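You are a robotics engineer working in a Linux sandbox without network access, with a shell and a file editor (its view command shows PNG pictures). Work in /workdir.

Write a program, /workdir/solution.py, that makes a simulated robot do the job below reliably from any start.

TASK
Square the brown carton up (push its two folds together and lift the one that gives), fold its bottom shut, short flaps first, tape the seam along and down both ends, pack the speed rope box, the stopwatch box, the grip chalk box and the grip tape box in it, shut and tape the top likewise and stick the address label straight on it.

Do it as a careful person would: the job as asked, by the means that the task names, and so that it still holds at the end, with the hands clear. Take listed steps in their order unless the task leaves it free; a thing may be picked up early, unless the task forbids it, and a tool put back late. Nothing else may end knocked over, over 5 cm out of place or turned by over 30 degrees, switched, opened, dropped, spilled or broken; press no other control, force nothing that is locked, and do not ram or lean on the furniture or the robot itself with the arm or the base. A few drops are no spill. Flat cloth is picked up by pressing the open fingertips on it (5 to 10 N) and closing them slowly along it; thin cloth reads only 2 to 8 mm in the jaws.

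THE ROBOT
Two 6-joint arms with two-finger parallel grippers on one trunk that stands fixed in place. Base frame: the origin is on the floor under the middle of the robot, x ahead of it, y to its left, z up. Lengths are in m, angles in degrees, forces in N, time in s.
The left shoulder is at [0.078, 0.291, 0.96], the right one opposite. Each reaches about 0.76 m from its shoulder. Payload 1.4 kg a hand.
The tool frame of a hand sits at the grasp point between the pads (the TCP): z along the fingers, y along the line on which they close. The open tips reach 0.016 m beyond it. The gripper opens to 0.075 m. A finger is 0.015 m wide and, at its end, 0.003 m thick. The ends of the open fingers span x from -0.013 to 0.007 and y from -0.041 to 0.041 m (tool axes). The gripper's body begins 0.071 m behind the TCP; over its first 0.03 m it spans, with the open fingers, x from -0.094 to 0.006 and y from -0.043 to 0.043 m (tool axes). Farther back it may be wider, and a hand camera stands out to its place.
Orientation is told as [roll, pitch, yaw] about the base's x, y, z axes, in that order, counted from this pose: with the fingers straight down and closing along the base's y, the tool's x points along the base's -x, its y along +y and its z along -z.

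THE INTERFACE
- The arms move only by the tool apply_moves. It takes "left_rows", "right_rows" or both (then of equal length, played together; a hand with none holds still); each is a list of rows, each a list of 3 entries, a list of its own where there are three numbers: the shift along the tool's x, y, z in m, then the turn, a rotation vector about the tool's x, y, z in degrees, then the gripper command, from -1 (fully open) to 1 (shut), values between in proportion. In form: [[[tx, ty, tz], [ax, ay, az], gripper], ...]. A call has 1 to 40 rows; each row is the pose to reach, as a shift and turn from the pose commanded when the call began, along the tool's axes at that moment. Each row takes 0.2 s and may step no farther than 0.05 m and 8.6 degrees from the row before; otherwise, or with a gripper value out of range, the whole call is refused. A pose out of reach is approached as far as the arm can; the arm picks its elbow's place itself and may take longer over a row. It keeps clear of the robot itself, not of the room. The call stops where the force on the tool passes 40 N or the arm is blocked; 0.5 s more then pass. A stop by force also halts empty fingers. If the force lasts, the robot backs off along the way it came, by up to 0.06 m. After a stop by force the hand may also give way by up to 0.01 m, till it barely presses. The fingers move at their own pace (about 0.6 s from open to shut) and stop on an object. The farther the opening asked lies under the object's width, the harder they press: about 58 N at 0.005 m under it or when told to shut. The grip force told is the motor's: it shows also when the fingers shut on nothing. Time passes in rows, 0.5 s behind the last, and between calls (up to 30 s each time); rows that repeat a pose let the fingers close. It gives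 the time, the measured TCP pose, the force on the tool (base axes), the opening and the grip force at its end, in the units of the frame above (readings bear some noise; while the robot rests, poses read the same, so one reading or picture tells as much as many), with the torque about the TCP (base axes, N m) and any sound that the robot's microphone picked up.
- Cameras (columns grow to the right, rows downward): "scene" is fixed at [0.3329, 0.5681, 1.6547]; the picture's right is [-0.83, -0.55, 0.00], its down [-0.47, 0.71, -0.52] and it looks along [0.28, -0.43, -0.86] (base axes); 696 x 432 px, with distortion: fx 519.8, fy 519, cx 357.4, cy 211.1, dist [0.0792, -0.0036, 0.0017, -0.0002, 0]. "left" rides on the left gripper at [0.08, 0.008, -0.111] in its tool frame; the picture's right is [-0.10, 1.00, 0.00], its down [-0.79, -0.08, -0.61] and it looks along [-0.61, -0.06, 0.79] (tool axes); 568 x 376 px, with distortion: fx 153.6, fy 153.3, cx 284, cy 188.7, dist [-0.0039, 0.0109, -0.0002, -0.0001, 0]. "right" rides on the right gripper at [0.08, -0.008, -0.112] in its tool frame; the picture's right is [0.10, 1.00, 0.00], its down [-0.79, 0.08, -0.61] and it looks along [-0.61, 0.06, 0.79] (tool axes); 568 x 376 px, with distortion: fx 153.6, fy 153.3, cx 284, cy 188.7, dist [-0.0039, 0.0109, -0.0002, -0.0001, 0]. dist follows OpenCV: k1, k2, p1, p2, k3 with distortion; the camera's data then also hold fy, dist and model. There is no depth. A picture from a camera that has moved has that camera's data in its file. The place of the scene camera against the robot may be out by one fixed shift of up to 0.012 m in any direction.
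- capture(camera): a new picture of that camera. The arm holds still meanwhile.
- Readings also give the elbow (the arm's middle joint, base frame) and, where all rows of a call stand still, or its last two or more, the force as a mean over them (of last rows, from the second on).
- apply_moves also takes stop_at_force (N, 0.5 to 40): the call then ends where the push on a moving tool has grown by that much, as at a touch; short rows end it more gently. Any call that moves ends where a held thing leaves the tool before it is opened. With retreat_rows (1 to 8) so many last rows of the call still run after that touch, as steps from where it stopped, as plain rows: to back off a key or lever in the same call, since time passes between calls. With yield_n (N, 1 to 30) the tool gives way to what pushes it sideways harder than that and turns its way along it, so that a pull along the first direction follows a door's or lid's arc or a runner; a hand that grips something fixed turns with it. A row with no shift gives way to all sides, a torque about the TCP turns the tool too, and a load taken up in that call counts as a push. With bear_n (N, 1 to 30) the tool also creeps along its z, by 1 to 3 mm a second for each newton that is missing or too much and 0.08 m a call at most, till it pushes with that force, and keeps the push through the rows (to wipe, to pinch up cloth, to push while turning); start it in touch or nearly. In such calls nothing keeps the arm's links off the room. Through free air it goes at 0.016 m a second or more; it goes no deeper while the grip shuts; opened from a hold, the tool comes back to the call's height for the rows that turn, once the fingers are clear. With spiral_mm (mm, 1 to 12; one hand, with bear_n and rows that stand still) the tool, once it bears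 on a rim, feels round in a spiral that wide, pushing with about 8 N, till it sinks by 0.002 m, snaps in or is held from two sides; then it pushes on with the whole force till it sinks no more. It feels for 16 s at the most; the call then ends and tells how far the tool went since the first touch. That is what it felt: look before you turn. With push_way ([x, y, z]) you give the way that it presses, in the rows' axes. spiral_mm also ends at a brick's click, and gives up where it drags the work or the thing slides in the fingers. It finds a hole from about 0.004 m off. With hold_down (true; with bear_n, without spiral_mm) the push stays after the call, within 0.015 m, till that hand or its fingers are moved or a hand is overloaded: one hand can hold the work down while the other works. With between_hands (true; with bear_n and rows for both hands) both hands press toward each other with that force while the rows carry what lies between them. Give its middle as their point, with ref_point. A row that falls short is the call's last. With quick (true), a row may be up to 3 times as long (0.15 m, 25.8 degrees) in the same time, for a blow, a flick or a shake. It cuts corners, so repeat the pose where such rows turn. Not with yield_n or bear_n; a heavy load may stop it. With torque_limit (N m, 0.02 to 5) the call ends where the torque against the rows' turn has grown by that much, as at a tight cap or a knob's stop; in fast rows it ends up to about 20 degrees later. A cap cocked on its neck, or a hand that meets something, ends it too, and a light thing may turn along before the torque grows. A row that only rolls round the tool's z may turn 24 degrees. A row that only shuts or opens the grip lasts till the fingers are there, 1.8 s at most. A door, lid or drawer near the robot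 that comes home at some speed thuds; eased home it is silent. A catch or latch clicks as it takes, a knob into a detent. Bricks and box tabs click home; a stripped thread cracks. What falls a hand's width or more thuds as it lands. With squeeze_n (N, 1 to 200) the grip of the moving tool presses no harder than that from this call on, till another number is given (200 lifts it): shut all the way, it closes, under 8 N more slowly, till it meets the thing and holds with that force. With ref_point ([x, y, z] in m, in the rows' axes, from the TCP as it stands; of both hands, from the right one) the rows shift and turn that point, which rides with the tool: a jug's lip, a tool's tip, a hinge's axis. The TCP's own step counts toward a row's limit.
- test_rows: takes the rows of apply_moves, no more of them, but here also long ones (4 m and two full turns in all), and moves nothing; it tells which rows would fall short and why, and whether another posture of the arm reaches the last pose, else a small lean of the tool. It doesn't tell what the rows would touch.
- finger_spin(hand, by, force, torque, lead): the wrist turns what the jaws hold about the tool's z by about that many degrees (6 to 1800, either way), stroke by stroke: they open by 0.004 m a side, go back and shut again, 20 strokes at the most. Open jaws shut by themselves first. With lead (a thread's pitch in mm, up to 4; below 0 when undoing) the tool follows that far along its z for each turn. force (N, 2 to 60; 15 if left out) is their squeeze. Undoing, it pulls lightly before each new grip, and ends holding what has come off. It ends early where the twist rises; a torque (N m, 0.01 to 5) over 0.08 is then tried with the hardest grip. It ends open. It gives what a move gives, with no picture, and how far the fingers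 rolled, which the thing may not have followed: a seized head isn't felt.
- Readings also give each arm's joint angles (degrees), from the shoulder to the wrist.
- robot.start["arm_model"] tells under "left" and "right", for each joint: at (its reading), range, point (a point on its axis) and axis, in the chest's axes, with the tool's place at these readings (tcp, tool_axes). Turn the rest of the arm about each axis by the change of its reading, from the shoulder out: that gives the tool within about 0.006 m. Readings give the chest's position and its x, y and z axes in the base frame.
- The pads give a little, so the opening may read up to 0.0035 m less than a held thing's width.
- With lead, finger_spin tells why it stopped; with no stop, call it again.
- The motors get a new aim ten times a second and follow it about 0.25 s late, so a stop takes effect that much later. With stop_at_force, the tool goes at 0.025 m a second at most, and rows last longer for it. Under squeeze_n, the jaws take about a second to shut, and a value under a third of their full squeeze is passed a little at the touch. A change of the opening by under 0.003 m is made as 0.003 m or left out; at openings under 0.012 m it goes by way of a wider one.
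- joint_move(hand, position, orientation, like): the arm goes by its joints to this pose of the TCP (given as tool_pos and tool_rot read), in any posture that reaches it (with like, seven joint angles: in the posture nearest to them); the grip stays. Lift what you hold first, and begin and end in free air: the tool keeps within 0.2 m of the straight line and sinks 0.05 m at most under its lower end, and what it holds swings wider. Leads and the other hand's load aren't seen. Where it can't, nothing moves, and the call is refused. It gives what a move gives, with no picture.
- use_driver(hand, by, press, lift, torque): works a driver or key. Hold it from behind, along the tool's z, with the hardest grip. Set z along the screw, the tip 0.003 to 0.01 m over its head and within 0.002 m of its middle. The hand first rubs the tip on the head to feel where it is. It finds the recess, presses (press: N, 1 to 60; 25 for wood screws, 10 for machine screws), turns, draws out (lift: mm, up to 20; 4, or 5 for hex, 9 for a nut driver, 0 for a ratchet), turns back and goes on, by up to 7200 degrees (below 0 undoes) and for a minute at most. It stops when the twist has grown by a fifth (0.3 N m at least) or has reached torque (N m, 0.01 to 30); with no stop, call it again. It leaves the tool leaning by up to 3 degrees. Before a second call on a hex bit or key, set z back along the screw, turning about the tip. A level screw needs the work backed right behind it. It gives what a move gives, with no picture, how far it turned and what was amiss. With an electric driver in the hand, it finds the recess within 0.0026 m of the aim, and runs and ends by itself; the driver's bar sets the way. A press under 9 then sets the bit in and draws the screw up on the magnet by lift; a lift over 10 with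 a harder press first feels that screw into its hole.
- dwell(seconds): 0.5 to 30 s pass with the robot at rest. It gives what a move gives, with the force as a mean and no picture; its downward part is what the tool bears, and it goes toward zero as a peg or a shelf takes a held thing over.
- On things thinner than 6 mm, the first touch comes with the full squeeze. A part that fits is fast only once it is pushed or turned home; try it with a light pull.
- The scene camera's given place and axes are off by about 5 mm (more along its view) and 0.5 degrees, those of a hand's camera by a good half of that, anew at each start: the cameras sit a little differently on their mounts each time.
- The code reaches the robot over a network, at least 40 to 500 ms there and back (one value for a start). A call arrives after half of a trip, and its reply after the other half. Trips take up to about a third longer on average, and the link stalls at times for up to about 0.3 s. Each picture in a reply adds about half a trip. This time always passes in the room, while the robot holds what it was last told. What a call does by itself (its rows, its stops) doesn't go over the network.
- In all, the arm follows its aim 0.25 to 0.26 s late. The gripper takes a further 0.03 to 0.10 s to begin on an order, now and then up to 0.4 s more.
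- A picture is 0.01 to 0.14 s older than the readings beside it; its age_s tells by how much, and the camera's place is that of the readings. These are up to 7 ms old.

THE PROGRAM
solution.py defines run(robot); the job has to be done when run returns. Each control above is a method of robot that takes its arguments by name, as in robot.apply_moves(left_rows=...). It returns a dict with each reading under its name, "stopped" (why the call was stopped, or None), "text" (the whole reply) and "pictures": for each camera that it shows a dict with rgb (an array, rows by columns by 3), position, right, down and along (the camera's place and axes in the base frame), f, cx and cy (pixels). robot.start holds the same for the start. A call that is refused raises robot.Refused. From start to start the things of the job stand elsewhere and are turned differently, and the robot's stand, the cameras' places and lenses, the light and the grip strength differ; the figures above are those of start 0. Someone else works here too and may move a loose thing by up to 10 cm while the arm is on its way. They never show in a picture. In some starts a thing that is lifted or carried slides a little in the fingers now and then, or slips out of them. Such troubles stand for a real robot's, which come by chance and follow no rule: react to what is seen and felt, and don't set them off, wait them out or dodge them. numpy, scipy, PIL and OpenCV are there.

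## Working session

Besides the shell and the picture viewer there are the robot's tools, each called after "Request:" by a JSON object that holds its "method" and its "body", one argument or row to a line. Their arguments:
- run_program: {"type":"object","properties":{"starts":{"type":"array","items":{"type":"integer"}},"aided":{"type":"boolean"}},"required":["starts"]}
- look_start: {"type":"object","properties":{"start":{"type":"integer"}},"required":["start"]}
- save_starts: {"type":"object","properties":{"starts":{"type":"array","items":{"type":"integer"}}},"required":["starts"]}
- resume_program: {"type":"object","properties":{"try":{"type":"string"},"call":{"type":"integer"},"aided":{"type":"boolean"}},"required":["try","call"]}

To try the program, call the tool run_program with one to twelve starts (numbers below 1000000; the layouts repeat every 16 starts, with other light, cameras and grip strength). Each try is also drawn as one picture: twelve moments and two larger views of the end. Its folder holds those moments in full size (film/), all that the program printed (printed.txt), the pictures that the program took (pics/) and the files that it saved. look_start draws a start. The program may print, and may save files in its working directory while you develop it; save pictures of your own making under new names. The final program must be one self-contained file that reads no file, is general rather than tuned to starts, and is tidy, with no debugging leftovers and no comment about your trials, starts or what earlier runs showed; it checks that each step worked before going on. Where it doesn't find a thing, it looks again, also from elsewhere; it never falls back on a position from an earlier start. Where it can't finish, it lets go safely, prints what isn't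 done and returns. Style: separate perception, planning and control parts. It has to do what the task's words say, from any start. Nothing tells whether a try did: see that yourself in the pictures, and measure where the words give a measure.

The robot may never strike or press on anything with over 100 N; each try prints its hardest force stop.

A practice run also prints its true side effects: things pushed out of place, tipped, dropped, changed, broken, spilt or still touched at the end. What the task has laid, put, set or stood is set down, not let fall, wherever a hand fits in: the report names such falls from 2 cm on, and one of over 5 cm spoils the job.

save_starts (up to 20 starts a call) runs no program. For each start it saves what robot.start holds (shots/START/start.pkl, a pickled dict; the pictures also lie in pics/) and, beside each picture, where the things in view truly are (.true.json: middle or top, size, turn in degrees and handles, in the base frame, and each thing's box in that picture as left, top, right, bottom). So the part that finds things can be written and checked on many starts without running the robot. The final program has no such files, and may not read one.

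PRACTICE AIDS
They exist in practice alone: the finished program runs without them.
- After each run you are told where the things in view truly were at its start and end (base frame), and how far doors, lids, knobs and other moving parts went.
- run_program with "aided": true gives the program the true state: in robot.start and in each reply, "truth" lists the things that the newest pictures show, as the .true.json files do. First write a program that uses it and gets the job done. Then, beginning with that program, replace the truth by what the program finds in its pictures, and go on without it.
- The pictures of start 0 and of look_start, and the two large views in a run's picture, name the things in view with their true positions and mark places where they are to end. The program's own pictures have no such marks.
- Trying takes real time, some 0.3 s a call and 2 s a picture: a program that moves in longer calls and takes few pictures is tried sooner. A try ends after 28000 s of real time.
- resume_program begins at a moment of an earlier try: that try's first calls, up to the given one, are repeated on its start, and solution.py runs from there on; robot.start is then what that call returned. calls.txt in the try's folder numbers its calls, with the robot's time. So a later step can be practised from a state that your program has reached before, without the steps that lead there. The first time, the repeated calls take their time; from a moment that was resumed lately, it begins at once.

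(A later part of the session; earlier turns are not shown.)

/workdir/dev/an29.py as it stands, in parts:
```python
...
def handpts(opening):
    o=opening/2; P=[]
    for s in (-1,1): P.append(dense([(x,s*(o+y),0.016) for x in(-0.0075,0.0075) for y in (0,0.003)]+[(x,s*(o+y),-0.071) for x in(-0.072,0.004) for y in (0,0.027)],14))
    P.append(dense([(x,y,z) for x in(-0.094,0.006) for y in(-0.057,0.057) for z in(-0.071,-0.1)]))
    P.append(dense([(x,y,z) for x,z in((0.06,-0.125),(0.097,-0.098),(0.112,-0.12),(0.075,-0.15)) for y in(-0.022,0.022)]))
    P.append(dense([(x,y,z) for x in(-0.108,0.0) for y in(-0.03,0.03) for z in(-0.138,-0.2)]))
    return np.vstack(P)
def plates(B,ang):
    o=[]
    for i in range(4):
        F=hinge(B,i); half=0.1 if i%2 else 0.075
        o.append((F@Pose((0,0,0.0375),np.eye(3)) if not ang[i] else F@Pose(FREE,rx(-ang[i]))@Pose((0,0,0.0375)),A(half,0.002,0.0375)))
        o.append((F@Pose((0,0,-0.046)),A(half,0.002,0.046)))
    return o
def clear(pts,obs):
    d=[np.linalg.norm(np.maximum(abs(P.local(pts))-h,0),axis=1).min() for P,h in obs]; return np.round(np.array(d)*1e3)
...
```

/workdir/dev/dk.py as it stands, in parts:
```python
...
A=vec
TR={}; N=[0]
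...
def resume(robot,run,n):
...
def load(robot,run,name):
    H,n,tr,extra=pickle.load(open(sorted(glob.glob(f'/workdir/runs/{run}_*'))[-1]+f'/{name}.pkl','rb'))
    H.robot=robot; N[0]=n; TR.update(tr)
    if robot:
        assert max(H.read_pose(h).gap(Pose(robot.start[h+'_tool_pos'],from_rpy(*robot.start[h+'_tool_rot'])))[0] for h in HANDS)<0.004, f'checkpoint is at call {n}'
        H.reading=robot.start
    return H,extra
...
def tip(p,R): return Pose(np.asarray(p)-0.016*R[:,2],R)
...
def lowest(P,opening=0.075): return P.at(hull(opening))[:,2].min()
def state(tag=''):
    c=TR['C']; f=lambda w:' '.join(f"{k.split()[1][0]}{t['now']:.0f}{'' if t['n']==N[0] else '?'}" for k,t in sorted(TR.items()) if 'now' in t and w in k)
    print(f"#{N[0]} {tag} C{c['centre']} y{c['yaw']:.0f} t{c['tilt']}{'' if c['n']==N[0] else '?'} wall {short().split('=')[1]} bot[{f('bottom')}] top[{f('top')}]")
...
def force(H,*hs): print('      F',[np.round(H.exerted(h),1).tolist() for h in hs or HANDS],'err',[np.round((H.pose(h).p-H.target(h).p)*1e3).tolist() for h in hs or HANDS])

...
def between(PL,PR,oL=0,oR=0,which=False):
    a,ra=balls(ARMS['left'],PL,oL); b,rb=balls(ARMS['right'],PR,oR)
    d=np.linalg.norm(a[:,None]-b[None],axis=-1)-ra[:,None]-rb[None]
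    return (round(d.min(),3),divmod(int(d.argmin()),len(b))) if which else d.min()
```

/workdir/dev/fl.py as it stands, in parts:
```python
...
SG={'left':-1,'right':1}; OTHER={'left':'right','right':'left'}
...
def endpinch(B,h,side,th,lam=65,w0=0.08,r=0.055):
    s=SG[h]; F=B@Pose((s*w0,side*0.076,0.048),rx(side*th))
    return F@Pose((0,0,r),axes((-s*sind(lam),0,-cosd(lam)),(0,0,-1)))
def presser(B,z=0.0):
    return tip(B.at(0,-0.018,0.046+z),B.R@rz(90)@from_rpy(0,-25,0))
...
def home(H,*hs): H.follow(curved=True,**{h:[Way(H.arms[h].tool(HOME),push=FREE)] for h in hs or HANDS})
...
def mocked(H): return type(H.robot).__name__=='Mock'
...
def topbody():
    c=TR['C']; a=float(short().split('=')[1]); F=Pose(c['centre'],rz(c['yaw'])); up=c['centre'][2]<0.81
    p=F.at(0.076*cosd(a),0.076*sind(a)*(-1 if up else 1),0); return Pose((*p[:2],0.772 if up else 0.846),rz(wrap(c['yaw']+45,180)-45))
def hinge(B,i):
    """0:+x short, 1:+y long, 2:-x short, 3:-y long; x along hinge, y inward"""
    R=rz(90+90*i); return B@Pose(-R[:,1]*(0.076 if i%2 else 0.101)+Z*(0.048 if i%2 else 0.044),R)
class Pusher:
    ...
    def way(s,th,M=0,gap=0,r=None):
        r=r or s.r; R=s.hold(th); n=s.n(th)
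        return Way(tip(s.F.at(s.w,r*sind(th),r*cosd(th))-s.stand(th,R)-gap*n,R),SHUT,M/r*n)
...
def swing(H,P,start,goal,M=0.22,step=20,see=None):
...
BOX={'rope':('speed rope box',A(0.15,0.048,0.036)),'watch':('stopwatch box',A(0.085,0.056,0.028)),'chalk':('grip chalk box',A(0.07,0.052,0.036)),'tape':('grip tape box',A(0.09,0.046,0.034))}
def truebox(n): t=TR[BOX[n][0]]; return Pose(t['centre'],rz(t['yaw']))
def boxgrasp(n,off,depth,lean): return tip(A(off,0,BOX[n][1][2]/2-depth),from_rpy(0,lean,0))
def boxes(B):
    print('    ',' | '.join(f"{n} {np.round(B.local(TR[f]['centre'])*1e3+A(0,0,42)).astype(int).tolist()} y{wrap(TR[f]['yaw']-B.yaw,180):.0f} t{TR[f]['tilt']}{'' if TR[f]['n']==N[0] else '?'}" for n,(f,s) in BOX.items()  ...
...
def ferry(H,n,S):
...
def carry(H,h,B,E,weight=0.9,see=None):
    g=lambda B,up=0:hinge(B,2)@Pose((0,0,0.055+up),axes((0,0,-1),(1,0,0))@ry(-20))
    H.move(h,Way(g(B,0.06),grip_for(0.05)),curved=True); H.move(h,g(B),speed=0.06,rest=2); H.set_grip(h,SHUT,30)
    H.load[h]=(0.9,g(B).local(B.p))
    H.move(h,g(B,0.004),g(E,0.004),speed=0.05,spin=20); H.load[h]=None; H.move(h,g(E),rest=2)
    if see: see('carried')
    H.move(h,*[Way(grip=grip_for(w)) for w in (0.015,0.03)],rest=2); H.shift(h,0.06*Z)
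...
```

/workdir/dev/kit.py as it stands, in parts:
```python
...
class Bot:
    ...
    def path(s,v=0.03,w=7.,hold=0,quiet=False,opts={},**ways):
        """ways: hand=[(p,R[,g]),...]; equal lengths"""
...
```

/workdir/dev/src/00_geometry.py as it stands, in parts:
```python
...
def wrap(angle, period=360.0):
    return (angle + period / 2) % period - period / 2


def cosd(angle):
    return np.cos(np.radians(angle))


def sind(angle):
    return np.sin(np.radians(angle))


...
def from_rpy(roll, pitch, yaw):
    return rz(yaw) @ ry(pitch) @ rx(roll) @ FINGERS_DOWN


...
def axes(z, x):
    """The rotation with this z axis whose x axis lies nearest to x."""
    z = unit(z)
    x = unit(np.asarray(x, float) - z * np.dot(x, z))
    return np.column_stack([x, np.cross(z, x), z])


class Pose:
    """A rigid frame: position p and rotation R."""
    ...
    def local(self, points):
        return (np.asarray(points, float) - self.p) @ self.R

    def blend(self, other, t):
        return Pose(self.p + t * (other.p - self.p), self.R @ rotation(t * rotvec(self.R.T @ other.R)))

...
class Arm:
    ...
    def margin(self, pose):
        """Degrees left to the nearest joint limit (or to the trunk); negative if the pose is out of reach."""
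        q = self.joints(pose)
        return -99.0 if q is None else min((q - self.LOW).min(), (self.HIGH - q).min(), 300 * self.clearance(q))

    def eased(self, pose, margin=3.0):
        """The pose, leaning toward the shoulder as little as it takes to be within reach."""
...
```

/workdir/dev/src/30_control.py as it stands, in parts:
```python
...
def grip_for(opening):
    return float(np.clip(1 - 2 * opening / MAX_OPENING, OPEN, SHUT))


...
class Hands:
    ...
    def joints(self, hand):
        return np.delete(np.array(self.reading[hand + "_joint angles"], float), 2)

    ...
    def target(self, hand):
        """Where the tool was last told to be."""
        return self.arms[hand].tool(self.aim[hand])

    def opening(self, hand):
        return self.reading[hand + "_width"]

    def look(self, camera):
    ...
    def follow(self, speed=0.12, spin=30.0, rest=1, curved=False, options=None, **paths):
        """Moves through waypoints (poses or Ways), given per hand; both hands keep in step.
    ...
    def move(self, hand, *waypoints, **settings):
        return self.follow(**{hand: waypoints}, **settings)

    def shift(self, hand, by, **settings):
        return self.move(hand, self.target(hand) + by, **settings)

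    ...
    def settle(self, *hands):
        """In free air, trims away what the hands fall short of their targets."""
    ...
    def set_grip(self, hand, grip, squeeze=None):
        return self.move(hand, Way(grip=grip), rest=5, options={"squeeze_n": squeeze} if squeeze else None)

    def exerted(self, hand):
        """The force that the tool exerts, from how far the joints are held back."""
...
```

```bash
cd /workdir; cat > solution.py <<'E'
import sys; sys.path.insert(0,'/workdir/dev')
from fl import *
def run(robot):
    H=resume(robot,'063',399); h='right'; ez=H.arms[h].eased
    def see(tag): H.look(h); c=topbody(); print(f'#{N[0]}',tag,np.round(c.p[:2],3),round(c.yaw),np.round(H.exerted(h),1),np.round(-H.lag(h)*1e3),TR['C front top flap']['now'],end=''); boxes(c)
    B=topbody()
    P={h:Pusher(hinge(B,1 if h=='left' else 3),-1,lambda th,s=SG[h]:B.R@from_rpy(s*np.interp(-th,(0,60,90,125),(6,0,0,15)),-15,0)) for h in HANDS}
    def both(*a,**k): return {h:[P[h].way(*x) for x in a] for h in HANDS}
    H.follow(curved=True,**both((0,0,0.002,0.12))); H.follow(speed=0.05,**both((0,0,0.009,0.08),(0,0,0.009,0.056)))
    swing(H,P,0,-124); H.look('scene'); state('bent')
    H.follow(speed=0.05,**both((-100,0.1),(-75,0),(-60,0),(-60,0,0.03,0.07))); home(H); H.look('scene'); state('free')
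    E=Pose((0.42,-0.175,0.772)); carry(H,h,topbody(),E); home(H,h); see('carried')
    S=Pose((0.38,0.05,0.72))
    def fetch(n,g):
        home(H,h); ferry(H,n,S); H.look(h); b=truebox(n)
        if mocked(H): b=S+0.02*Z
        P=Pose(b.p,rz(wrap(b.yaw,180)))@g
        H.move(h,Way(ez(P+0.2*Z),OPEN),curved=True); H.move(h,ez(P+0.05*Z)); H.move(h,P,speed=0.06,rest=2); H.set_grip(h,SHUT,25); print(H.opening(h))
        H.load[h]=(1.1,g.local(FREE)); H.move(h,ez(P+0.02*Z),ez(P+0.2*Z))
        return E if mocked(H) else topbody()
    g=boxgrasp('rope',-0.045,0.014,8); B=fetch('rope',g)
    D=B@Pose((-0.012,0.008,-0.043+0.018+0.005)); up=lambda z:ez((D+z*Z)@g)
    H.move(h,up(0.19),curved=True); H.move(h,up(0.11),up(0.05),up(0),speed=0.06,rest=2); see('down'); H.load[h]=None
    H.set_grip(h,grip_for(0.056)); H.move(h,up(0.06),up(0.11),up(0.16),speed=0.08)
    cross=lambda x,y,z,lean=-9:ez(B@tip(A(x,y,z-0.043),from_rpy(0,lean,-90)))
    H.move(h,Way(cross(0,-0.015,0.19),OPEN),curved=True); H.move(h,cross(0,-0.02,0.08),cross(0,-0.03,0.029,-13),speed=0.06,rest=2); see('beside')
    H.move(h,cross(0,0,0.028,-6),cross(0,0.034,0.027,2),speed=0.03,rest=2); see('pushed'); H.move(h,cross(0,0,0.03,-4),cross(0,-0.015,0.19))
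    for n,x,y in (('chalk',0.037,-0.021),('tape',-0.037,-0.023),('watch',0,-0.023)):
        size=BOX[n][1]; g=boxgrasp(n,-0.012,0.012,-9); B=fetch(n,g)
        D=lambda dx,dy,dz:ez(B@Pose((x*dx,y+dy,-0.043+size[2]/2+dz),rz(-90))@g)
        H.move(h,D(0.5,0.015,0.17),curved=True); H.move(h,D(0.7,0.015,0.1),D(1,0.015,0.05),D(1,0,0.046),speed=0.08,rest=2); H.settle(h); see('settled')
        H.move(h,D(1,0,0.006 if x else 0.01),speed=0.04,rest=2); see('down'); H.load[h]=None; H.set_grip(h,grip_for(size[1]+0.007)); H.shift(h,0.025*Z)
        if n=='tape':
            H.move(h,Way(cross(-0.001,-0.012,0.05),SHUT),rest=3); H.settle(h); H.move(h,cross(-0.001,-0.012,0.022),speed=0.04,rest=2); see('between')
            H.move(h,*[Way(grip=grip_for(w)) for w in np.arange(0.015,0.076,0.006)],rest=3); see('spread'); H.move(h,Way(grip=grip_for(0.05)))
        H.move(h,cross(0,-0.012,0.06),cross(0,-0.012,0.19)); see('out')
    home(H,h); H.look('scene'); state()
E
python3 dev/mock.py
```

```text
mock ok, calls 533 clock 1009.6
```

Request:
{"method": "resume_program", "body": {
  "try": "063_start9",
  "call": 399,
  "aided": true
}}

```text
start 9: the program ran to its end; ended at 1046 s after 140 calls; force stops 0; side effects: none; picture: runs/072_start9/film.png
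truly, at the start (base frame, m): brown carton middle [0.385, 0.005, 0.724], turned -90.0 degrees; speed rope box middle [0.447, 0.346, 0.738], turned 101.0 degrees; brown carton inside top [0.343, 0.005, 0.8], turned -90.0 degrees; stopwatch box middle [0.315, 0.2, 0.734], turned 3.0 degrees; grip chalk box middle [0.476, 0.181, 0.738], turned 15.0 degrees; grip tape box middle [0.598, 0.126, 0.737], turned -85.0 degrees; address label middle [0.586, -0.26, 0.795], turned -90.0 degrees; red tape gun middle [0.414, -0.426, 0.749], turned 10.0 degrees; brown carton left bottom flap middle [0.303, 0.03, 0.73], turned to 0.0 degrees (shut 90.0, open 0.0); brown carton left wall middle [0.385, 0.03, 0.73], turned to 2.0 degrees (shut 90.0, open 0.0); brown carton front bottom flap middle [0.299, 0.005, 0.724], turned to 0.0 degrees (shut 90.0, open 0.0); brown carton left top flap middle [0.467, 0.03, 0.73], turned to 0.0 degrees (shut 90.0, open 0.0); brown carton front top flap middle [0.471, 0.005, 0.724], turned to 0.0 degrees (shut 90.0, open 0.0); brown carton right bottom flap middle [0.303, -0.17, 0.726], turned to -0.0 degrees (shut 90.0, open 0.0); game ball middle [0.305, -0.715, 0.733], turned 90.0 degrees; brown carton right wall middle [0.385, -0.17, 0.726], turned to 2.0 degrees (shut 90.0, open 0.0)
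truly, at the end (base frame, m): brown carton middle [0.42, -0.258, 0.772], turned 178.0 degrees; speed rope box middle [0.408, -0.129, 0.747], turned -2.0 degrees; brown carton inside top [0.422, -0.181, 0.73], turned 178.0 degrees; stopwatch box middle [0.418, -0.212, 0.743], turned -91.0 degrees; grip chalk box middle [0.486, -0.216, 0.747], turned -100.0 degrees; grip tape box middle [0.356, -0.206, 0.746], turned -83.0 degrees; address label middle [0.586, -0.26, 0.795], turned -90.0 degrees; brown carton front top flap middle [0.419, -0.29, 0.84], turned to -59.3 degrees (shut 90.0, open 0.0); brown carton right top flap middle [0.316, -0.178, 0.854], turned to -1.0 degrees (shut 90.0, open 0.0); brown carton left top flap middle [0.52, -0.183, 0.854], turned to -0.0 degrees (shut 90.0, open 0.0); brown carton back top flap middle [0.418, -0.069, 0.836], turned to -65.2 degrees (shut 90.0, open 0.0); brown carton right wall middle [0.317, -0.178, 0.772], turned to 87.4 degrees (shut 90.0, open 0.0); brown carton left wall middle [0.52, -0.183, 0.772], turned to 87.4 degrees (shut 90.0, open 0.0); brown carton back wall middle [0.417, -0.104, 0.772], turned to 92.6 degrees (shut 90.0, open 0.0); brown carton left bottom flap middle [0.482, -0.184, 0.727], turned to 89.7 degrees (shut 90.0, open 0.0); brown carton right bottom flap middle [0.355, -0.177, 0.727], turned to 89.7 degrees (shut 90.0, open 0.0)
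truly, parts that move: brown carton left bottom flap turns from 90 (shut) to 0 (open) degrees: 0 at the start, 0 to 89.8 on the way, 89.7 at the end; brown carton left wall turns from 90 (shut) to 0 (open) degrees: 2 at the start, 2 to 87.4 on the way, 87.4 at the end; brown carton front bottom flap turns from 90 (shut) to 0 (open) degrees: 0 at the start, 0 to 90 on the way, 90 at the end; brown carton left top flap turns from 90 (shut) to 0 (open) degrees: 0 at the start, 0 to 0 on the way, -0 at the end; brown carton front top flap turns from 90 (shut) to 0 (open) degrees: 0 at the start, -112.4 to 0.3 on the way, -59.3 at the end; brown carton right bottom flap turns from 90 (shut) to 0 (open) degrees: -0 at the start, -0 to 89.8 on the way, 89.7 at the end; brown carton right wall turns from 90 (shut) to 0 (open) degrees: 2 at the start, 2 to 87.4 on the way, 87.4 at the end; brown carton right top flap turns from 90 (shut) to 0 (open) degrees: 0.3 at the start, -2.5 to 0.3 on the way, -1 at the end
[b-123 f-112 l-0? r0]
#412 free C[0.449, -0.146, 0.772] y177 t90 wall 87.4 bot[b90? f90 l90? r90] top[b-65 f-60 l-0 r0]
#421 carried [ 0.417 -0.181] -2 [-0.   0.1  1.1] [-3. -2. -3.] -59.3     
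  grab left 0.047 13.6
  weight [ 0.1 -0.2  1. ]
0.047
#440 down [ 0.417 -0.181] -2 [0.  0.2 1.4] [ 0. -2. -2.] -59.3     rope [-11, 5, 27] y1 t1
#445 beside [ 0.417 -0.181] -2 [-0.3 -0.1  2.7] [-2. -1. -2.] -59.3     rope [-11, 5, 17] y1 t0
#447 pushed [ 0.417 -0.179] -2 [ 0.1  0.9 -0.4] [-2. -5. -2.] -59.3     rope [-10, 52, 17] y0 t0
  grab left 0.0513 15.9
  weight [ 0.1 -0.1 -1.7]
0.0508
#470 settled [ 0.417 -0.179] -2 [-0.1  0.1  0.6] [-0. -1.  1.] -59.3     rope [-10, 52, 17] y0 t0 | chalk [36, -28, 71] y-89 t1
#472 down [ 0.417 -0.179] -2 [ 0.1  0.2 -0.5] [-1. -1. -5.] -59.3     rope [-10, 52, 17] y0 t0 | chalk [37, -28, 25] y-89 t0
#476 out [ 0.417 -0.179] -2 [ 0.1 -0.1  0. ] [-1.  1. -0.] -59.3     rope [-10, 52, 17] y0 t0 | chalk [36, -28, 17] y-88 t0
  grab left 0.0452 11.0
  weight [ 0.4  0.4 -0.1]
0.0444
#495 settled [ 0.418 -0.181] -2 [ 0.   0.1 -0.2] [ 0. -0.  0.] -59.3     rope [-12, 53, 17] y0 t0 | chalk [36, -27, 17] y-88 t0 | tape [-38, -28, 68] y-89 t1
#497 down [ 0.418 -0.181] -2 [-0.2 -0.1  0.7] [ 0. -0.  1.] -59.3     rope [-12, 52, 17] y0 t0 | chalk [36, -27, 17] y-88 t0 | tape [-37, -28, 29] y-89 t1
#504 between [ 0.418 -0.181] -2 [-0.4 -0.  -0.4] [5. 0. 3.] -59.3     rope [-12, 52, 17] y0 t0 | chalk [35, -27, 17] y-88 t0 | tape [-38, -28, 16] y-88 t0
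#506 spread [ 0.419 -0.181] -2 [-0.7 -0.3  0.6] [6. 1. 1.] -59.3     rope [-13, 52, 17] y0 t0 | chalk [68, -33, 17] y81 t0 | tape [-61, -27, 16] y-80 t0
#509 out [ 0.419 -0.181] -2 [-0.1 -0.  -0.1] [-0. -1.  1.] -59.3     rope [-13, 52, 17] y0 t0 | chalk [68, -33, 17] y81 t0 | tape [-61, -27, 16] y-80 t0
  grab left 0.0548 14.7
  weight [ 0.  -0.1  1. ]
0.0545
#531 settled [ 0.419 -0.181] -2 [-0.1  0.   0.3] [ 0. -0.  1.] -59.3     rope [-13, 52, 17] y0 t0 | watch [1, -31, 65] y-89 t2 | chalk [68, -33, 17] y81 t0 | tape [-61, -27, 16] y-80 t0
#533 down [ 0.419 -0.182] -2 [ 0.3  0.2 -0.8] [-1. -0. -2.] -59.3     rope [-13, 53, 17] y0 t0 | watch [0, -30, 26] y-89 t1 | chalk [68, -32, 17] y82 t0 | tape [-61, -26, 16] y-80 t0
#537 out [ 0.419 -0.182] -2 [ 0.  -0.   0.3] [-0.  0. -0.] -59.3     rope [-13, 53, 17] y0 t0 | watch [0, -30, 13] y-89 t0 | chalk [68, -32, 17] y82 t0 | tape [-62, -26, 16] y-81 t0
#539  C[0.42, -0.258, 0.772] y178 t90 wall 87.4 bot[b90? f90? l90 r90] top[b-65 f-59 l-0 r-1]
```

```bash
cd /workdir/dev
cat > an31.py <<'E'
from an29 import *
for spot in ((0.49,-0.08,-35),(0.49,-0.15,-35),(0.51,-0.04,-33)):
  B=Pose((*spot[:2],0.772),rz(spot[2]))
  for pitch,roll in ((-20,10),(-25,20)):
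    print(spot,pitch,roll)
    L=Pusher(hinge(B,2),1,lambda th,:axes(sind(np.interp(th,(0,90,130),(45,42,33)))*B.R[:,0]-cosd(np.interp(th,(0,90,130),(45,42,33)))*Z,-Z-B.R[:,0]))
    R=Pusher(hinge(B,0),1,lambda th:B.R@ry(roll)@from_rpy(0,pitch,90))
    for th in (0,45,90,128):
        a,b=L.way(th).pose,R.way(th).pose; obs=plates(B,(th,-62,th,-62)); pts=handpts(0); pts=pts[pts[:,2]<-0.01]
        print('  ',th,round(ARMS['left'].margin(a)),round(ARMS['right'].margin(b)),between(a,b,which=True),clear(a.at(pts),obs),clear(b.at(pts),obs))
  for side in (1,-1):
    print(' endpinch',side,[round(ARMS['left'].margin(endpinch(B,'left',side,th,72))) for th in (-62,-30,0,30,68)],[round(ARMS['left'].joints(endpinch(B,'left',side,th,72))[5]) for th in (-62,-30,0,30,68)],[round(between(endpinch(B,'left',side,th,72),presser(B),0,0.075),3) for th in (-62,0,68)],round(lowest(endpinch(B,'left',side,-62,72),0.04),3))
E
python3 an31.py
```

```text
(0.49, -0.08, -35) -20 10Traceback (most recent call last):
  File "/workdir/dev/an31.py", line 10, in <module>
    print('  ',th,round(ARMS['left'].margin(a)),round(ARMS['right'].margin(b)),between(a,b,which=True),clear(a.at(pts),obs),clear(b.at(pts),obs))
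                                                                               ~~~~~~~^^^^^^^^^^^^^^^^
  File "/workdir/dev/dk.py", line 120, in between
    a,ra=balls(ARMS['left'],PL,oL); b,rb=balls(ARMS['right'],PR,oR)
                                         ~~~~~^^^^^^^^^^^^^^^^^^^^^
  File "/workdir/dev/dk.py", line 112, in balls
    q=arm.solve(P); (s,e,w,c),T=arm.chain(q); o=opening/2
                                ~~~~~~~~~^^^
  File "/workdir/dev/src/00_geometry.py", line 137, in chain
    R = rz(s * q[0])
               ~^^^
TypeError: 'NoneType' object is not subscriptable
```

```bash
cd /workdir/dev; cat > an31.py <<'E'
from an29 import *
def btw(a,b,*k):
    try: return between(a,b,*k,which=True)
    except TypeError: return None
for spot in ((0.49,-0.08,-35),(0.49,-0.15,-35),(0.51,-0.04,-33)):
  B=Pose((*spot[:2],0.772),rz(spot[2]))
  for pitch,roll in ((-35,0),(-45,10)):
    print(spot,pitch,roll)
    L=Pusher(hinge(B,2),1,lambda th,:axes(sind(np.interp(th,(0,90,130),(45,42,33)))*B.R[:,0]-cosd(np.interp(th,(0,90,130),(45,42,33)))*Z,-Z-B.R[:,0]))
    R=Pusher(hinge(B,0),1,lambda th:B.R@ry(roll)@from_rpy(0,pitch,90))
    for th in (0,45,90,128):
        a,b=L.way(th).pose,R.way(th).pose; obs=plates(B,(th,-62,th,-62)); pts=handpts(0); pts=pts[pts[:,2]<-0.01]
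        print('  ',th,round(ARMS['left'].margin(a)),round(ARMS['right'].margin(b)),btw(a,b),clear(a.at(pts),obs),clear(b.at(pts),obs))
  for side in (1,-1):
    print(' endpinch',side,[round(ARMS['left'].margin(endpinch(B,'left',side,th,72))) for th in (-62,-30,0,30,68)],[round(ARMS['left'].joints(endpinch(B,'left',side,th,72))[5]) for th in (-62,-30,0,30,68)],[btw(endpinch(B,'left',side,th,72),presser(B),0,0.075) for th in (-62,0,68)],round(lowest(endpinch(B,'left',side,-62,72),0.04),3))
E
python3 an31.py
```

```text
(0.49, -0.08, -35) -35 0
   0 33 48 (np.float64(0.155), (9, 10)) [208. 227.  95.  96.  17.  74.  95.  96.] [  1.  72. 110. 111. 155. 190.  49.  86.]
   45 41 56 (np.float64(0.074), (9, 10)) [115. 182.  81.  81.  29.  56.  81.  81.] [ 12.  65. 102. 103.  83. 156.  39.  78.]
   90 44 65 (np.float64(0.037), (9, 10)) [ 86. 154.  64.  66.  22.  36.  64.  66.] [ 24.  47.  79.  79.  69. 117.   5.  56.]
   128 44 67 (np.float64(0.031), (8, 8)) [106. 146.  43.  44.  10.  18.  43.  44.] [ 14.  29.  68.  68.  92. 106.   0.  38.]
(0.49, -0.08, -35) -45 10
   0 33 51 (np.float64(0.173), (9, 10)) [208. 227.  95.  96.  17.  74.  95.  96.] [  0.  68. 115. 116. 165. 199.  25.  81.]
   45 41 52 (np.float64(0.092), (9, 10)) [115. 182.  81.  81.  29.  56.  81.  81.] [ 13.  58. 106. 107.  91. 164.  12.  72.]
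   90 44 53 (np.float64(0.053), (9, 8)) [ 86. 154.  64.  66.  22.  36.  64.  66.] [ 20.  42.  85.  85.  71. 126.   3.  47.]
   128 44 53 (np.float64(0.046), (9, 8)) [106. 146.  43.  44.  10.  18.  43.  44.] [  8.  20.  75.  74.  95. 115.   2.  22.]
 endpinch 1 [15, 32, 37, 31, 9] [57, 25, -1, -26, -64] [(np.float64(0.119), (21, 14)), (np.float64(0.058), (19, 14)), (np.float64(0.03), (18, 18))] 0.791
 endpinch -1 [-1, 19, 24, 26, 3] [-52, -18, 7, 32, 67] [(np.float64(0.064), (20, 12)), (np.float64(0.021), (20, 16)), (np.float64(0.011), (21, 18))] 0.791
(0.49, -0.15, -35) -35 0
   0 33 45 (np.float64(0.154), (9, 25)) [208. 227.  95.  96.  17.  74.  95.  96.] [  1.  72. 110. 111. 155. 190.  49.  86.]
   45 41 53 (np.float64(0.074), (9, 10)) [115. 182.  81.  81.  29.  56.  81.  81.] [ 12.  65. 102. 103.  83. 156.  39.  78.]
   90 44 63 (np.float64(0.037), (9, 10)) [ 86. 154.  64.  66.  22.  36.  64.  66.] [ 24.  47.  79.  79.  69. 117.   5.  56.]
   128 44 63 (np.float64(0.031), (8, 8)) [106. 146.  43.  44.  10.  18.  43.  44.] [ 14.  29.  68.  68.  92. 106.   0.  38.]
(0.49, -0.15, -35) -45 10
   0 33 46 (np.float64(0.158), (9, 25)) [208. 227.  95.  96.  17.  74.  95.  96.] [  0.  68. 115. 116. 165. 199.  25.  81.]
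   45 41 48 (np.float64(0.092), (9, 10)) [115. 182.  81.  81.  29.  56.  81.  81.] [ 13.  58. 106. 107.  91. 164.  12.  72.]
   90 44 49 (np.float64(0.053), (9, 8)) [ 86. 154.  64.  66.  22.  36.  64.  66.] [ 20.  42.  85.  85.  71. 126.   3.  47.]
   128 44 49 (np.float64(0.046), (9, 8)) [106. 146.  43.  44.  10.  18.  43.  44.] [  8.  20.  75.  74.  95. 115.   2.  22.]
 endpinch 1 [18, 35, 42, 33, 12] [59, 28, 2, -24, -63] [(np.float64(0.119), (21, 14)), (np.float64(0.058), (19, 14)), (np.float64(0.03), (18, 18))] 0.791
 endpinch -1 [-1, 20, 24, 26, 11] [-51, -17, 9, 34, 68] [(np.float64(0.039), (6, 22)), (np.float64(0.021), (20, 16)), (np.float64(0.011), (21, 18))] 0.791
(0.51, -0.04, -33) -35 0
   0 37 33 (np.float64(0.155), (9, 10)) [208. 227.  95.  96.  17.  74.  95.  96.] [  1.  72. 110. 111. 155. 190.  49.  86.]
   45 46 49 (np.float64(0.074), (9, 10)) [115. 182.  81.  81.  29.  56.  81.  81.] [ 12.  65. 102. 103.  83. 156.  39.  78.]
   90 48 59 (np.float64(0.037), (9, 10)) [ 86. 154.  64.  66.  22.  36.  64.  66.] [ 24.  47.  79.  79.  69. 117.   5.  56.]
   128 49 60 (np.float64(0.031), (8, 8)) [106. 146.  43.  44.  10.  18.  43.  44.] [ 14.  29.  68.  68.  92. 106.   0.  38.]
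(0.51, -0.04, -33) -45 10
   0 37 40 (np.float64(0.173), (9, 10)) [208. 227.  95.  96.  17.  74.  95.  96.] [  0.  68. 115. 116. 165. 199.  25.  81.]
   45 46 53 (np.float64(0.092), (9, 10)) [115. 182.  81.  81.  29.  56.  81.  81.] [ 13.  58. 106. 107.  91. 164.  12.  72.]
   90 48 54 (np.float64(0.053), (9, 8)) [ 86. 154.  64.  66.  22.  36.  64.  66.] [ 20.  42.  85.  85.  71. 126.   3.  47.]
   128 49 54 (np.float64(0.046), (9, 8)) [106. 146.  43.  44.  10.  18.  43.  44.] [  8.  20.  75.  74.  95. 115.   2.  22.]
 endpinch 1 [17, 33, 36, 29, 6] [56, 23, -2, -27, -65] [(np.float64(0.119), (21, 14)), (np.float64(0.058), (19, 14)), (np.float64(0.03), (18, 18))] 0.791
 endpinch -1 [2, 22, 29, 28, 2] [-53, -19, 6, 31, 67] [(np.float64(0.064), (20, 12)), (np.float64(0.021), (20, 16)), (np.float64(0.011), (21, 18))] 0.791
```

```bash
cd /workdir; cat > solution.py <<'E'
import sys; sys.path.insert(0,'/workdir/dev')
from fl import *
def run(robot):
    H=resume(robot,'072',539); h='right'
    def see(tag): H.look('scene'); state(tag); force(H)
    B=topbody(); E=Pose((0.49,-0.08,0.772),rz(-35))
    g=lambda B,up=0:hinge(B,2)@Pose((0,0,0.055+up),axes((0,0,-1),(1,0,0))@ry(-20))
    H.move(h,Way(g(B,0.06),grip_for(0.05)),curved=True); H.move(h,g(B),speed=0.06,rest=2); H.set_grip(h,SHUT,50)
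    H.move(h,Way(g(B),push=2*Z),*[g(B.blend(E,t)) for t in (0.33,0.66,1)],speed=0.04,spin=15,rest=2); see('carried'); H.move(h,Way(push=FREE))
    H.move(h,*[Way(grip=grip_for(w)) for w in (0.015,0.03)],rest=2); H.shift(h,0.06*Z); H.look(h); B=E if mocked(H) else topbody(); print(B.p,B.yaw)
    bl=lambda th:np.interp(th,(0,90,130),(45,42,33))
    P={'left':Pusher(hinge(B,2),1,lambda th:B.R@axes((sind(bl(th)),0,-cosd(bl(th))),(-1,0,-1))),'right':Pusher(hinge(B,0),1,lambda th:B.R@ry(10)@from_rpy(0,np.interp(th,(0,90,128),(-36,-22,-15)),90))}
    def both(*a,**k): return {h:[P[h].way(*x) for x in a] for h in HANDS}
    H.move(h,H.target(h)+A(0,-0.1,0.02))
    H.follow(curved=True,**both((0,0,0.02,0.11))); H.follow(speed=0.05,**both((0,0,0.015,0.056)))
    swing(H,P,0,130,M=0.18,see=see); see('bent')
    H.follow(speed=0.05,**both((110,0.08),(85,0),(70,0),(70,0,0.05))); see('free')
    H.move(h,H.target(h)-0.12*B.R[:,1]+0.03*Z); H.look(h)
    if not mocked(H): B=topbody()
    def turn(side,first):
        G=lambda th: endpinch(B,'left',side,th,72,0.08,0.055); h='left'
        P=G(-50); H.move(h,Way(P+0.06*Z-0.04*B.R[:,0],grip_for(0.055),FREE),curved=True); H.move(h,P-0.035*B.R[:,0],P,speed=0.06,rest=2); H.set_grip(h,SHUT,30); print(H.opening(h))
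        H.move(h,*[G(th) for th in (-35,-20,-5,5)],spin=20,rest=2); see('up')
        if first: H.move('right',Way(presser(B,0.1),OPEN),curved=True); H.move('right',presser(B,0.03),Way(presser(B,0),push=-3*Z),speed=0.06,rest=3); see('pressed')
        H.move(h,*[Way(G(th),push=-4*Z,at=G(th).local(B.at(-0.075,0,0.05))) for th in (10,20,30,40,50,60,68)],spin=20,rest=3); see('turned')
        if first: H.move('right',Way(presser(B,0.02)-0.01*B.R[:,1],push=FREE),presser(B,0.1),presser(B,0.1)-0.15*B.R[:,1],speed=0.08)
        H.move(h,Way(G(35),push=FREE),spin=25,rest=2); H.move(h,*[Way(grip=grip_for(w)) for w in (0.012,0.025,0.04)],rest=3)
        H.shift(h,-0.055*B.R[:,0]+0.02*Z,speed=0.08); see('left')
    turn(1,True); H.shift('left',0.04*Z-0.05*B.R[:,1]-0.02*B.R[:,0]); turn(-1,False)
E
python3 dev/mock.py
```

```text
#544 carried C[0.42, -0.258, 0.772] y178 t90? wall 87.4 bot[b90? f90? l90? r90?] top[b-65? f-59? l-0? r-1?]
      F [[0.1, 0.1, 0.7], [0.5, 0.6, -0.1]] err [[-4.0, -1.0, -1.0], [1.0, 4.0, -1.0]]
[ 0.49  -0.08   0.772] -35.0

Traceback (most recent call last):
  File "/workdir/dev/mock.py", line 28, in <module>
    with contextlib.redirect_stdout(out): runpy.run_path('/workdir/solution.py')['run'](m)
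                                          ~~~~~~~~~~~~~~~~~~~~~~~~~~~~~~~~~~~~~~~~~~~~~^^^
  File "/workdir/solution.py", line 15, in run
    H.follow(curved=True,**both((0,0,0.02,0.11))); H.follow(speed=0.05,**both((0,0,0.015,0.056)))
    ~~~~~~~~^^^^^^^^^^^^^^^^^^^^^^^^^^^^^^^^^^^^^
  File "/workdir/dev/src/30_control.py", line 148, in follow
    q = self.reach(hand, pose) if way.pose else q_before
        ~~~~~~~~~~^^^^^^^^^^^^
  File "/workdir/dev/src/30_control.py", line 165, in reach
    raise Failed(f"the {hand} hand cannot reach {np.round(pose.p, 3).tolist()}")
sol.Failed: the right hand cannot reach [0.59, -0.162, 0.939]
```

```bash
cd /workdir; python3 - <<'E'
s=open('solution.py').read()
s=s.replace("H.follow(curved=True,**both((0,0,0.02,0.11))); H.follow","H.follow(curved=True,**{h:[Way(H.arms[h].eased(P[h].way(0,0,0.015,0.1).pose),SHUT)] for h in HANDS}); H.follow")
open('solution.py','w').write(s)
E
python3 dev/mock.py
```

```text
mock ok, calls 589 clock 1142.5
```

Request:
{"method": "resume_program", "body": {
  "try": "072_start9",
  "call": 539,
  "aided": true
}}

```text
start 9: the program crashed; ended at 1051 s after 0 calls; force stops 0; side effects: none; picture: runs/073_start9/film.png
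truly, at the start (base frame, m): brown carton middle [0.385, 0.005, 0.724], turned -90.0 degrees; speed rope box middle [0.447, 0.346, 0.738], turned 101.0 degrees; brown carton inside top [0.343, 0.005, 0.8], turned -90.0 degrees; stopwatch box middle [0.315, 0.2, 0.734], turned 3.0 degrees; grip chalk box middle [0.476, 0.181, 0.738], turned 15.0 degrees; grip tape box middle [0.598, 0.126, 0.737], turned -85.0 degrees; address label middle [0.586, -0.26, 0.795], turned -90.0 degrees; red tape gun middle [0.414, -0.426, 0.749], turned 10.0 degrees; brown carton left bottom flap middle [0.303, 0.03, 0.73], turned to 0.0 degrees (shut 90.0, open 0.0); brown carton left wall middle [0.385, 0.03, 0.73], turned to 2.0 degrees (shut 90.0, open 0.0); brown carton front bottom flap middle [0.299, 0.005, 0.724], turned to 0.0 degrees (shut 90.0, open 0.0); brown carton left top flap middle [0.467, 0.03, 0.73], turned to 0.0 degrees (shut 90.0, open 0.0); brown carton front top flap middle [0.471, 0.005, 0.724], turned to 0.0 degrees (shut 90.0, open 0.0); brown carton right bottom flap middle [0.303, -0.17, 0.726], turned to -0.0 degrees (shut 90.0, open 0.0); game ball middle [0.305, -0.715, 0.733], turned 90.0 degrees; brown carton right wall middle [0.385, -0.17, 0.726], turned to 2.0 degrees (shut 90.0, open 0.0)
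truly, at the end (base frame, m): brown carton middle [0.423, -0.251, 0.772], turned 178.0 degrees; speed rope box middle [0.412, -0.123, 0.747], turned -2.0 degrees; brown carton inside top [0.426, -0.174, 0.73], turned 178.0 degrees; stopwatch box middle [0.43, -0.185, 0.761], turned -90.0 degrees; grip chalk box middle [0.393, 0.142, 0.748], turned -140.0 degrees; grip tape box middle [0.599, 0.124, 0.737], turned -85.0 degrees; address label middle [0.586, -0.26, 0.795], turned -90.0 degrees; brown carton front top flap middle [0.422, -0.284, 0.84], turned to -59.3 degrees (shut 90.0, open 0.0); brown carton left top flap middle [0.524, -0.177, 0.854], turned to -0.5 degrees (shut 90.0, open 0.0); brown carton right top flap middle [0.32, -0.171, 0.854], turned to -1.0 degrees (shut 90.0, open 0.0); brown carton back top flap middle [0.422, -0.063, 0.836], turned to -65.2 degrees (shut 90.0, open 0.0); brown carton left wall middle [0.524, -0.177, 0.772], turned to 87.4 degrees (shut 90.0, open 0.0); brown carton right wall middle [0.32, -0.171, 0.772], turned to 87.4 degrees (shut 90.0, open 0.0); brown carton back wall middle [0.421, -0.097, 0.772], turned to 92.6 degrees (shut 90.0, open 0.0); brown carton front bottom flap middle [0.424, -0.213, 0.724], turned to 90.0 degrees (shut 90.0, open 0.0); brown carton left bottom flap middle [0.486, -0.178, 0.727], turned to 89.7 degrees (shut 90.0, open 0.0)
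truly, parts that move: brown carton left bottom flap turns from 90 (shut) to 0 (open) degrees: 0 at the start, 0 to 89.8 on the way, 89.7 at the end; brown carton left wall turns from 90 (shut) to 0 (open) degrees: 2 at the start, 2 to 87.4 on the way, 87.4 at the end; brown carton front bottom flap turns from 90 (shut) to 0 (open) degrees: 0 at the start, 0 to 90 on the way, 90 at the end; brown carton left top flap turns from 90 (shut) to 0 (open) degrees: 0 at the start, -0.5 to 0 on the way, -0.5 at the end; brown carton front top flap turns from 90 (shut) to 0 (open) degrees: 0 at the start, -112.4 to 0.3 on the way, -59.3 at the end; brown carton right bottom flap turns from 90 (shut) to 0 (open) degrees: -0 at the start, -0 to 89.8 on the way, 89.7 at the end; brown carton right wall turns from 90 (shut) to 0 (open) degrees: 2 at the start, 2 to 87.4 on the way, 87.4 at the end; brown carton right top flap turns from 90 (shut) to 0 (open) degrees: 0.3 at the start, -2.5 to 0.3 on the way, -1 at the end
Traceback (most recent call last):
  File "solution.py", line 4, in run
    H=resume(robot,'072',539); h='right'
  File "/workdir/dev/dk.py", line 31, in resume
    assert max(H.read_pose(h).gap(Pose(robot.start[h+'_tool_pos'],from_rpy(*robot.start[h+'_tool_rot'])))[0] for h in HANDS)<0.004, 'wrong call'
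           ^^^^^^^^^^^^^^^^^^^^^^^^^^^^^^^^^^^^^^^^^^^^^^^^^^^^^^^^^^^^^^^^^^^^^^^^^^^^^^^^^^^^^^^^^^^^^^^^^^^^^^^^^^^^^^^^^^^^^^^
AssertionError: wrong call
```

```bash
cd /workdir; ls runs/073_start9; tail -3 runs/073_start9/calls.txt | cut -c1-200; echo; grep -n "" runs/072_start9/calls.txt | sed -n '448,462p' | cut -c1-160; echo; grep -n "" runs/073_start9/calls.txt | sed -n '448,462p' | cut -c1-160
```

```text
calls.txt
film
film.png
pics
printed.txt
solution.py
537 1045.9 s capture
538 1050.5 s apply_moves
539 1050.7 s capture

448:448 841.0 s apply_moves
449:449 845.4 s apply_moves
450:450 848.9 s apply_moves
451:451 851.3 s apply_moves
452:452 854.6 s apply_moves
453:453 856.7 s apply_moves
454:454 859.1 s apply_moves
455:455 861.4 s apply_moves
456:456 863.5 s apply_moves
457:457 865.2 s apply_moves
458:458 869.5 s apply_moves
459:459 869.8 s capture
460:460 873.6 s apply_moves
461:461 876.0 s apply_moves
462:462 878.0 s apply_moves

448:448 841.0 s apply_moves
449:449 845.4 s apply_moves
450:450 848.9 s apply_moves
451:451 851.3 s apply_moves
452:452 854.6 s apply_moves
453:453 856.7 s apply_moves
454:454 859.1 s apply_moves
455:455 861.4 s apply_moves
456:456 863.5 s apply_moves
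457:457 865.2 s apply_moves
458:458 869.5 s apply_moves
459:459 869.8 s capture
460:460 873.6 s apply_moves
461:461 876.0 s apply_moves
462:462 878.0 s apply_moves
```

Request:
{"method": "resume_program", "body": {
  "try": "072_start9",
  "call": 539,
  "aided": true
}}

```text
start 9: the program crashed; ended at 1051 s after 0 calls; force stops 0; side effects: none; picture: runs/074_start9/film.png
truly, at the start (base frame, m): brown carton middle [0.385, 0.005, 0.724], turned -90.0 degrees; speed rope box middle [0.447, 0.346, 0.738], turned 101.0 degrees; brown carton inside top [0.343, 0.005, 0.8], turned -90.0 degrees; stopwatch box middle [0.315, 0.2, 0.734], turned 3.0 degrees; grip chalk box middle [0.476, 0.181, 0.738], turned 15.0 degrees; grip tape box middle [0.598, 0.126, 0.737], turned -85.0 degrees; address label middle [0.586, -0.26, 0.795], turned -90.0 degrees; red tape gun middle [0.414, -0.426, 0.749], turned 10.0 degrees; brown carton left bottom flap middle [0.303, 0.03, 0.73], turned to 0.0 degrees (shut 90.0, open 0.0); brown carton left wall middle [0.385, 0.03, 0.73], turned to 2.0 degrees (shut 90.0, open 0.0); brown carton front bottom flap middle [0.299, 0.005, 0.724], turned to 0.0 degrees (shut 90.0, open 0.0); brown carton left top flap middle [0.467, 0.03, 0.73], turned to 0.0 degrees (shut 90.0, open 0.0); brown carton front top flap middle [0.471, 0.005, 0.724], turned to 0.0 degrees (shut 90.0, open 0.0); brown carton right bottom flap middle [0.303, -0.17, 0.726], turned to -0.0 degrees (shut 90.0, open 0.0); game ball middle [0.305, -0.715, 0.733], turned 90.0 degrees; brown carton right wall middle [0.385, -0.17, 0.726], turned to 2.0 degrees (shut 90.0, open 0.0)
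truly, at the end (base frame, m): brown carton middle [0.423, -0.251, 0.772], turned 178.0 degrees; speed rope box middle [0.412, -0.123, 0.747], turned -2.0 degrees; brown carton inside top [0.426, -0.174, 0.73], turned 178.0 degrees; stopwatch box middle [0.43, -0.185, 0.761], turned -90.0 degrees; grip chalk box middle [0.393, 0.142, 0.748], turned -140.0 degrees; grip tape box middle [0.599, 0.124, 0.737], turned -85.0 degrees; address label middle [0.586, -0.26, 0.795], turned -90.0 degrees; brown carton front top flap middle [0.422, -0.284, 0.84], turned to -59.3 degrees (shut 90.0, open 0.0); brown carton left top flap middle [0.524, -0.177, 0.854], turned to -0.5 degrees (shut 90.0, open 0.0); brown carton right top flap middle [0.32, -0.171, 0.854], turned to -1.0 degrees (shut 90.0, open 0.0); brown carton back top flap middle [0.422, -0.063, 0.836], turned to -65.2 degrees (shut 90.0, open 0.0); brown carton left wall middle [0.524, -0.177, 0.772], turned to 87.4 degrees (shut 90.0, open 0.0); brown carton right wall middle [0.32, -0.171, 0.772], turned to 87.4 degrees (shut 90.0, open 0.0); brown carton back wall middle [0.421, -0.097, 0.772], turned to 92.6 degrees (shut 90.0, open 0.0); brown carton front bottom flap middle [0.424, -0.213, 0.724], turned to 90.0 degrees (shut 90.0, open 0.0); brown carton left bottom flap middle [0.486, -0.178, 0.727], turned to 89.7 degrees (shut 90.0, open 0.0)
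truly, parts that move: brown carton left bottom flap turns from 90 (shut) to 0 (open) degrees: 0 at the start, 0 to 89.7 on the way, 89.7 at the end; brown carton left wall turns from 90 (shut) to 0 (open) degrees: 2 at the start, 2 to 87.4 on the way, 87.4 at the end; brown carton front bottom flap turns from 90 (shut) to 0 (open) degrees: 0 at the start, 0 to 90 on the way, 90 at the end; brown carton left top flap turns from 90 (shut) to 0 (open) degrees: 0 at the start, -0.5 to 0 on the way, -0.5 at the end; brown carton front top flap turns from 90 (shut) to 0 (open) degrees: 0 at the start, -59.3 to 0 on the way, -59.3 at the end; brown carton right bottom flap turns from 90 (shut) to 0 (open) degrees: -0 at the start, -0 to -0 on the way, -0 at the end; brown carton right wall turns from 90 (shut) to 0 (open) degrees: 2 at the start, 2 to 87.4 on the way, 87.4 at the end; brown carton right top flap turns from 90 (shut) to 0 (open) degrees: -1 at the start, -1 to -1 on the way, -1 at the end
Traceback (most recent call last):
  File "solution.py", line 4, in run
    H=resume(robot,'072',539); h='right'
  File "/workdir/dev/dk.py", line 31, in resume
    assert max(H.read_pose(h).gap(Pose(robot.start[h+'_tool_pos'],from_rpy(*robot.start[h+'_tool_rot'])))[0] for h in HANDS)<0.004, 'wrong call'
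           ^^^^^^^^^^^^^^^^^^^^^^^^^^^^^^^^^^^^^^^^^^^^^^^^^^^^^^^^^^^^^^^^^^^^^^^^^^^^^^^^^^^^^^^^^^^^^^^^^^^^^^^^^^^^^^^^^^^^^^^
AssertionError: wrong call
```

```bash
cd /workdir
python3 - <<'E'
a=open('runs/072_start9/solution.py').read(); b=open('solution.py').read()
i=a.index("    B=topbody()\n    P={h:Pusher"); j=a.index("    S=Pose((0.38")
a=a[:i]+"    E=Pose((0.42,-0.175,0.772))\n"+a[j:]
a=a.replace("resume(robot,'063',399)","resume(robot,'072',421)").replace("cross(-0.001,-0.012,0.05)","cross(-0.001,-0.022,0.05,-12)").replace("cross(-0.001,-0.012,0.022)","cross(-0.001,-0.022,0.023,-12)")
a=a.replace("H.settle(h); see('settled')","H.settle(h)").replace("; see('down')","").replace("; see('beside')","").replace("; see('between')","").replace("; see('pushed')","").replace("; see('spread')","")
b=b[b.index("    def see(tag)"):]
open('solution.py','w').write(a+b)
E
python3 dev/mock.py
```

```text
mock ok, calls 574 clock 1113.5
```

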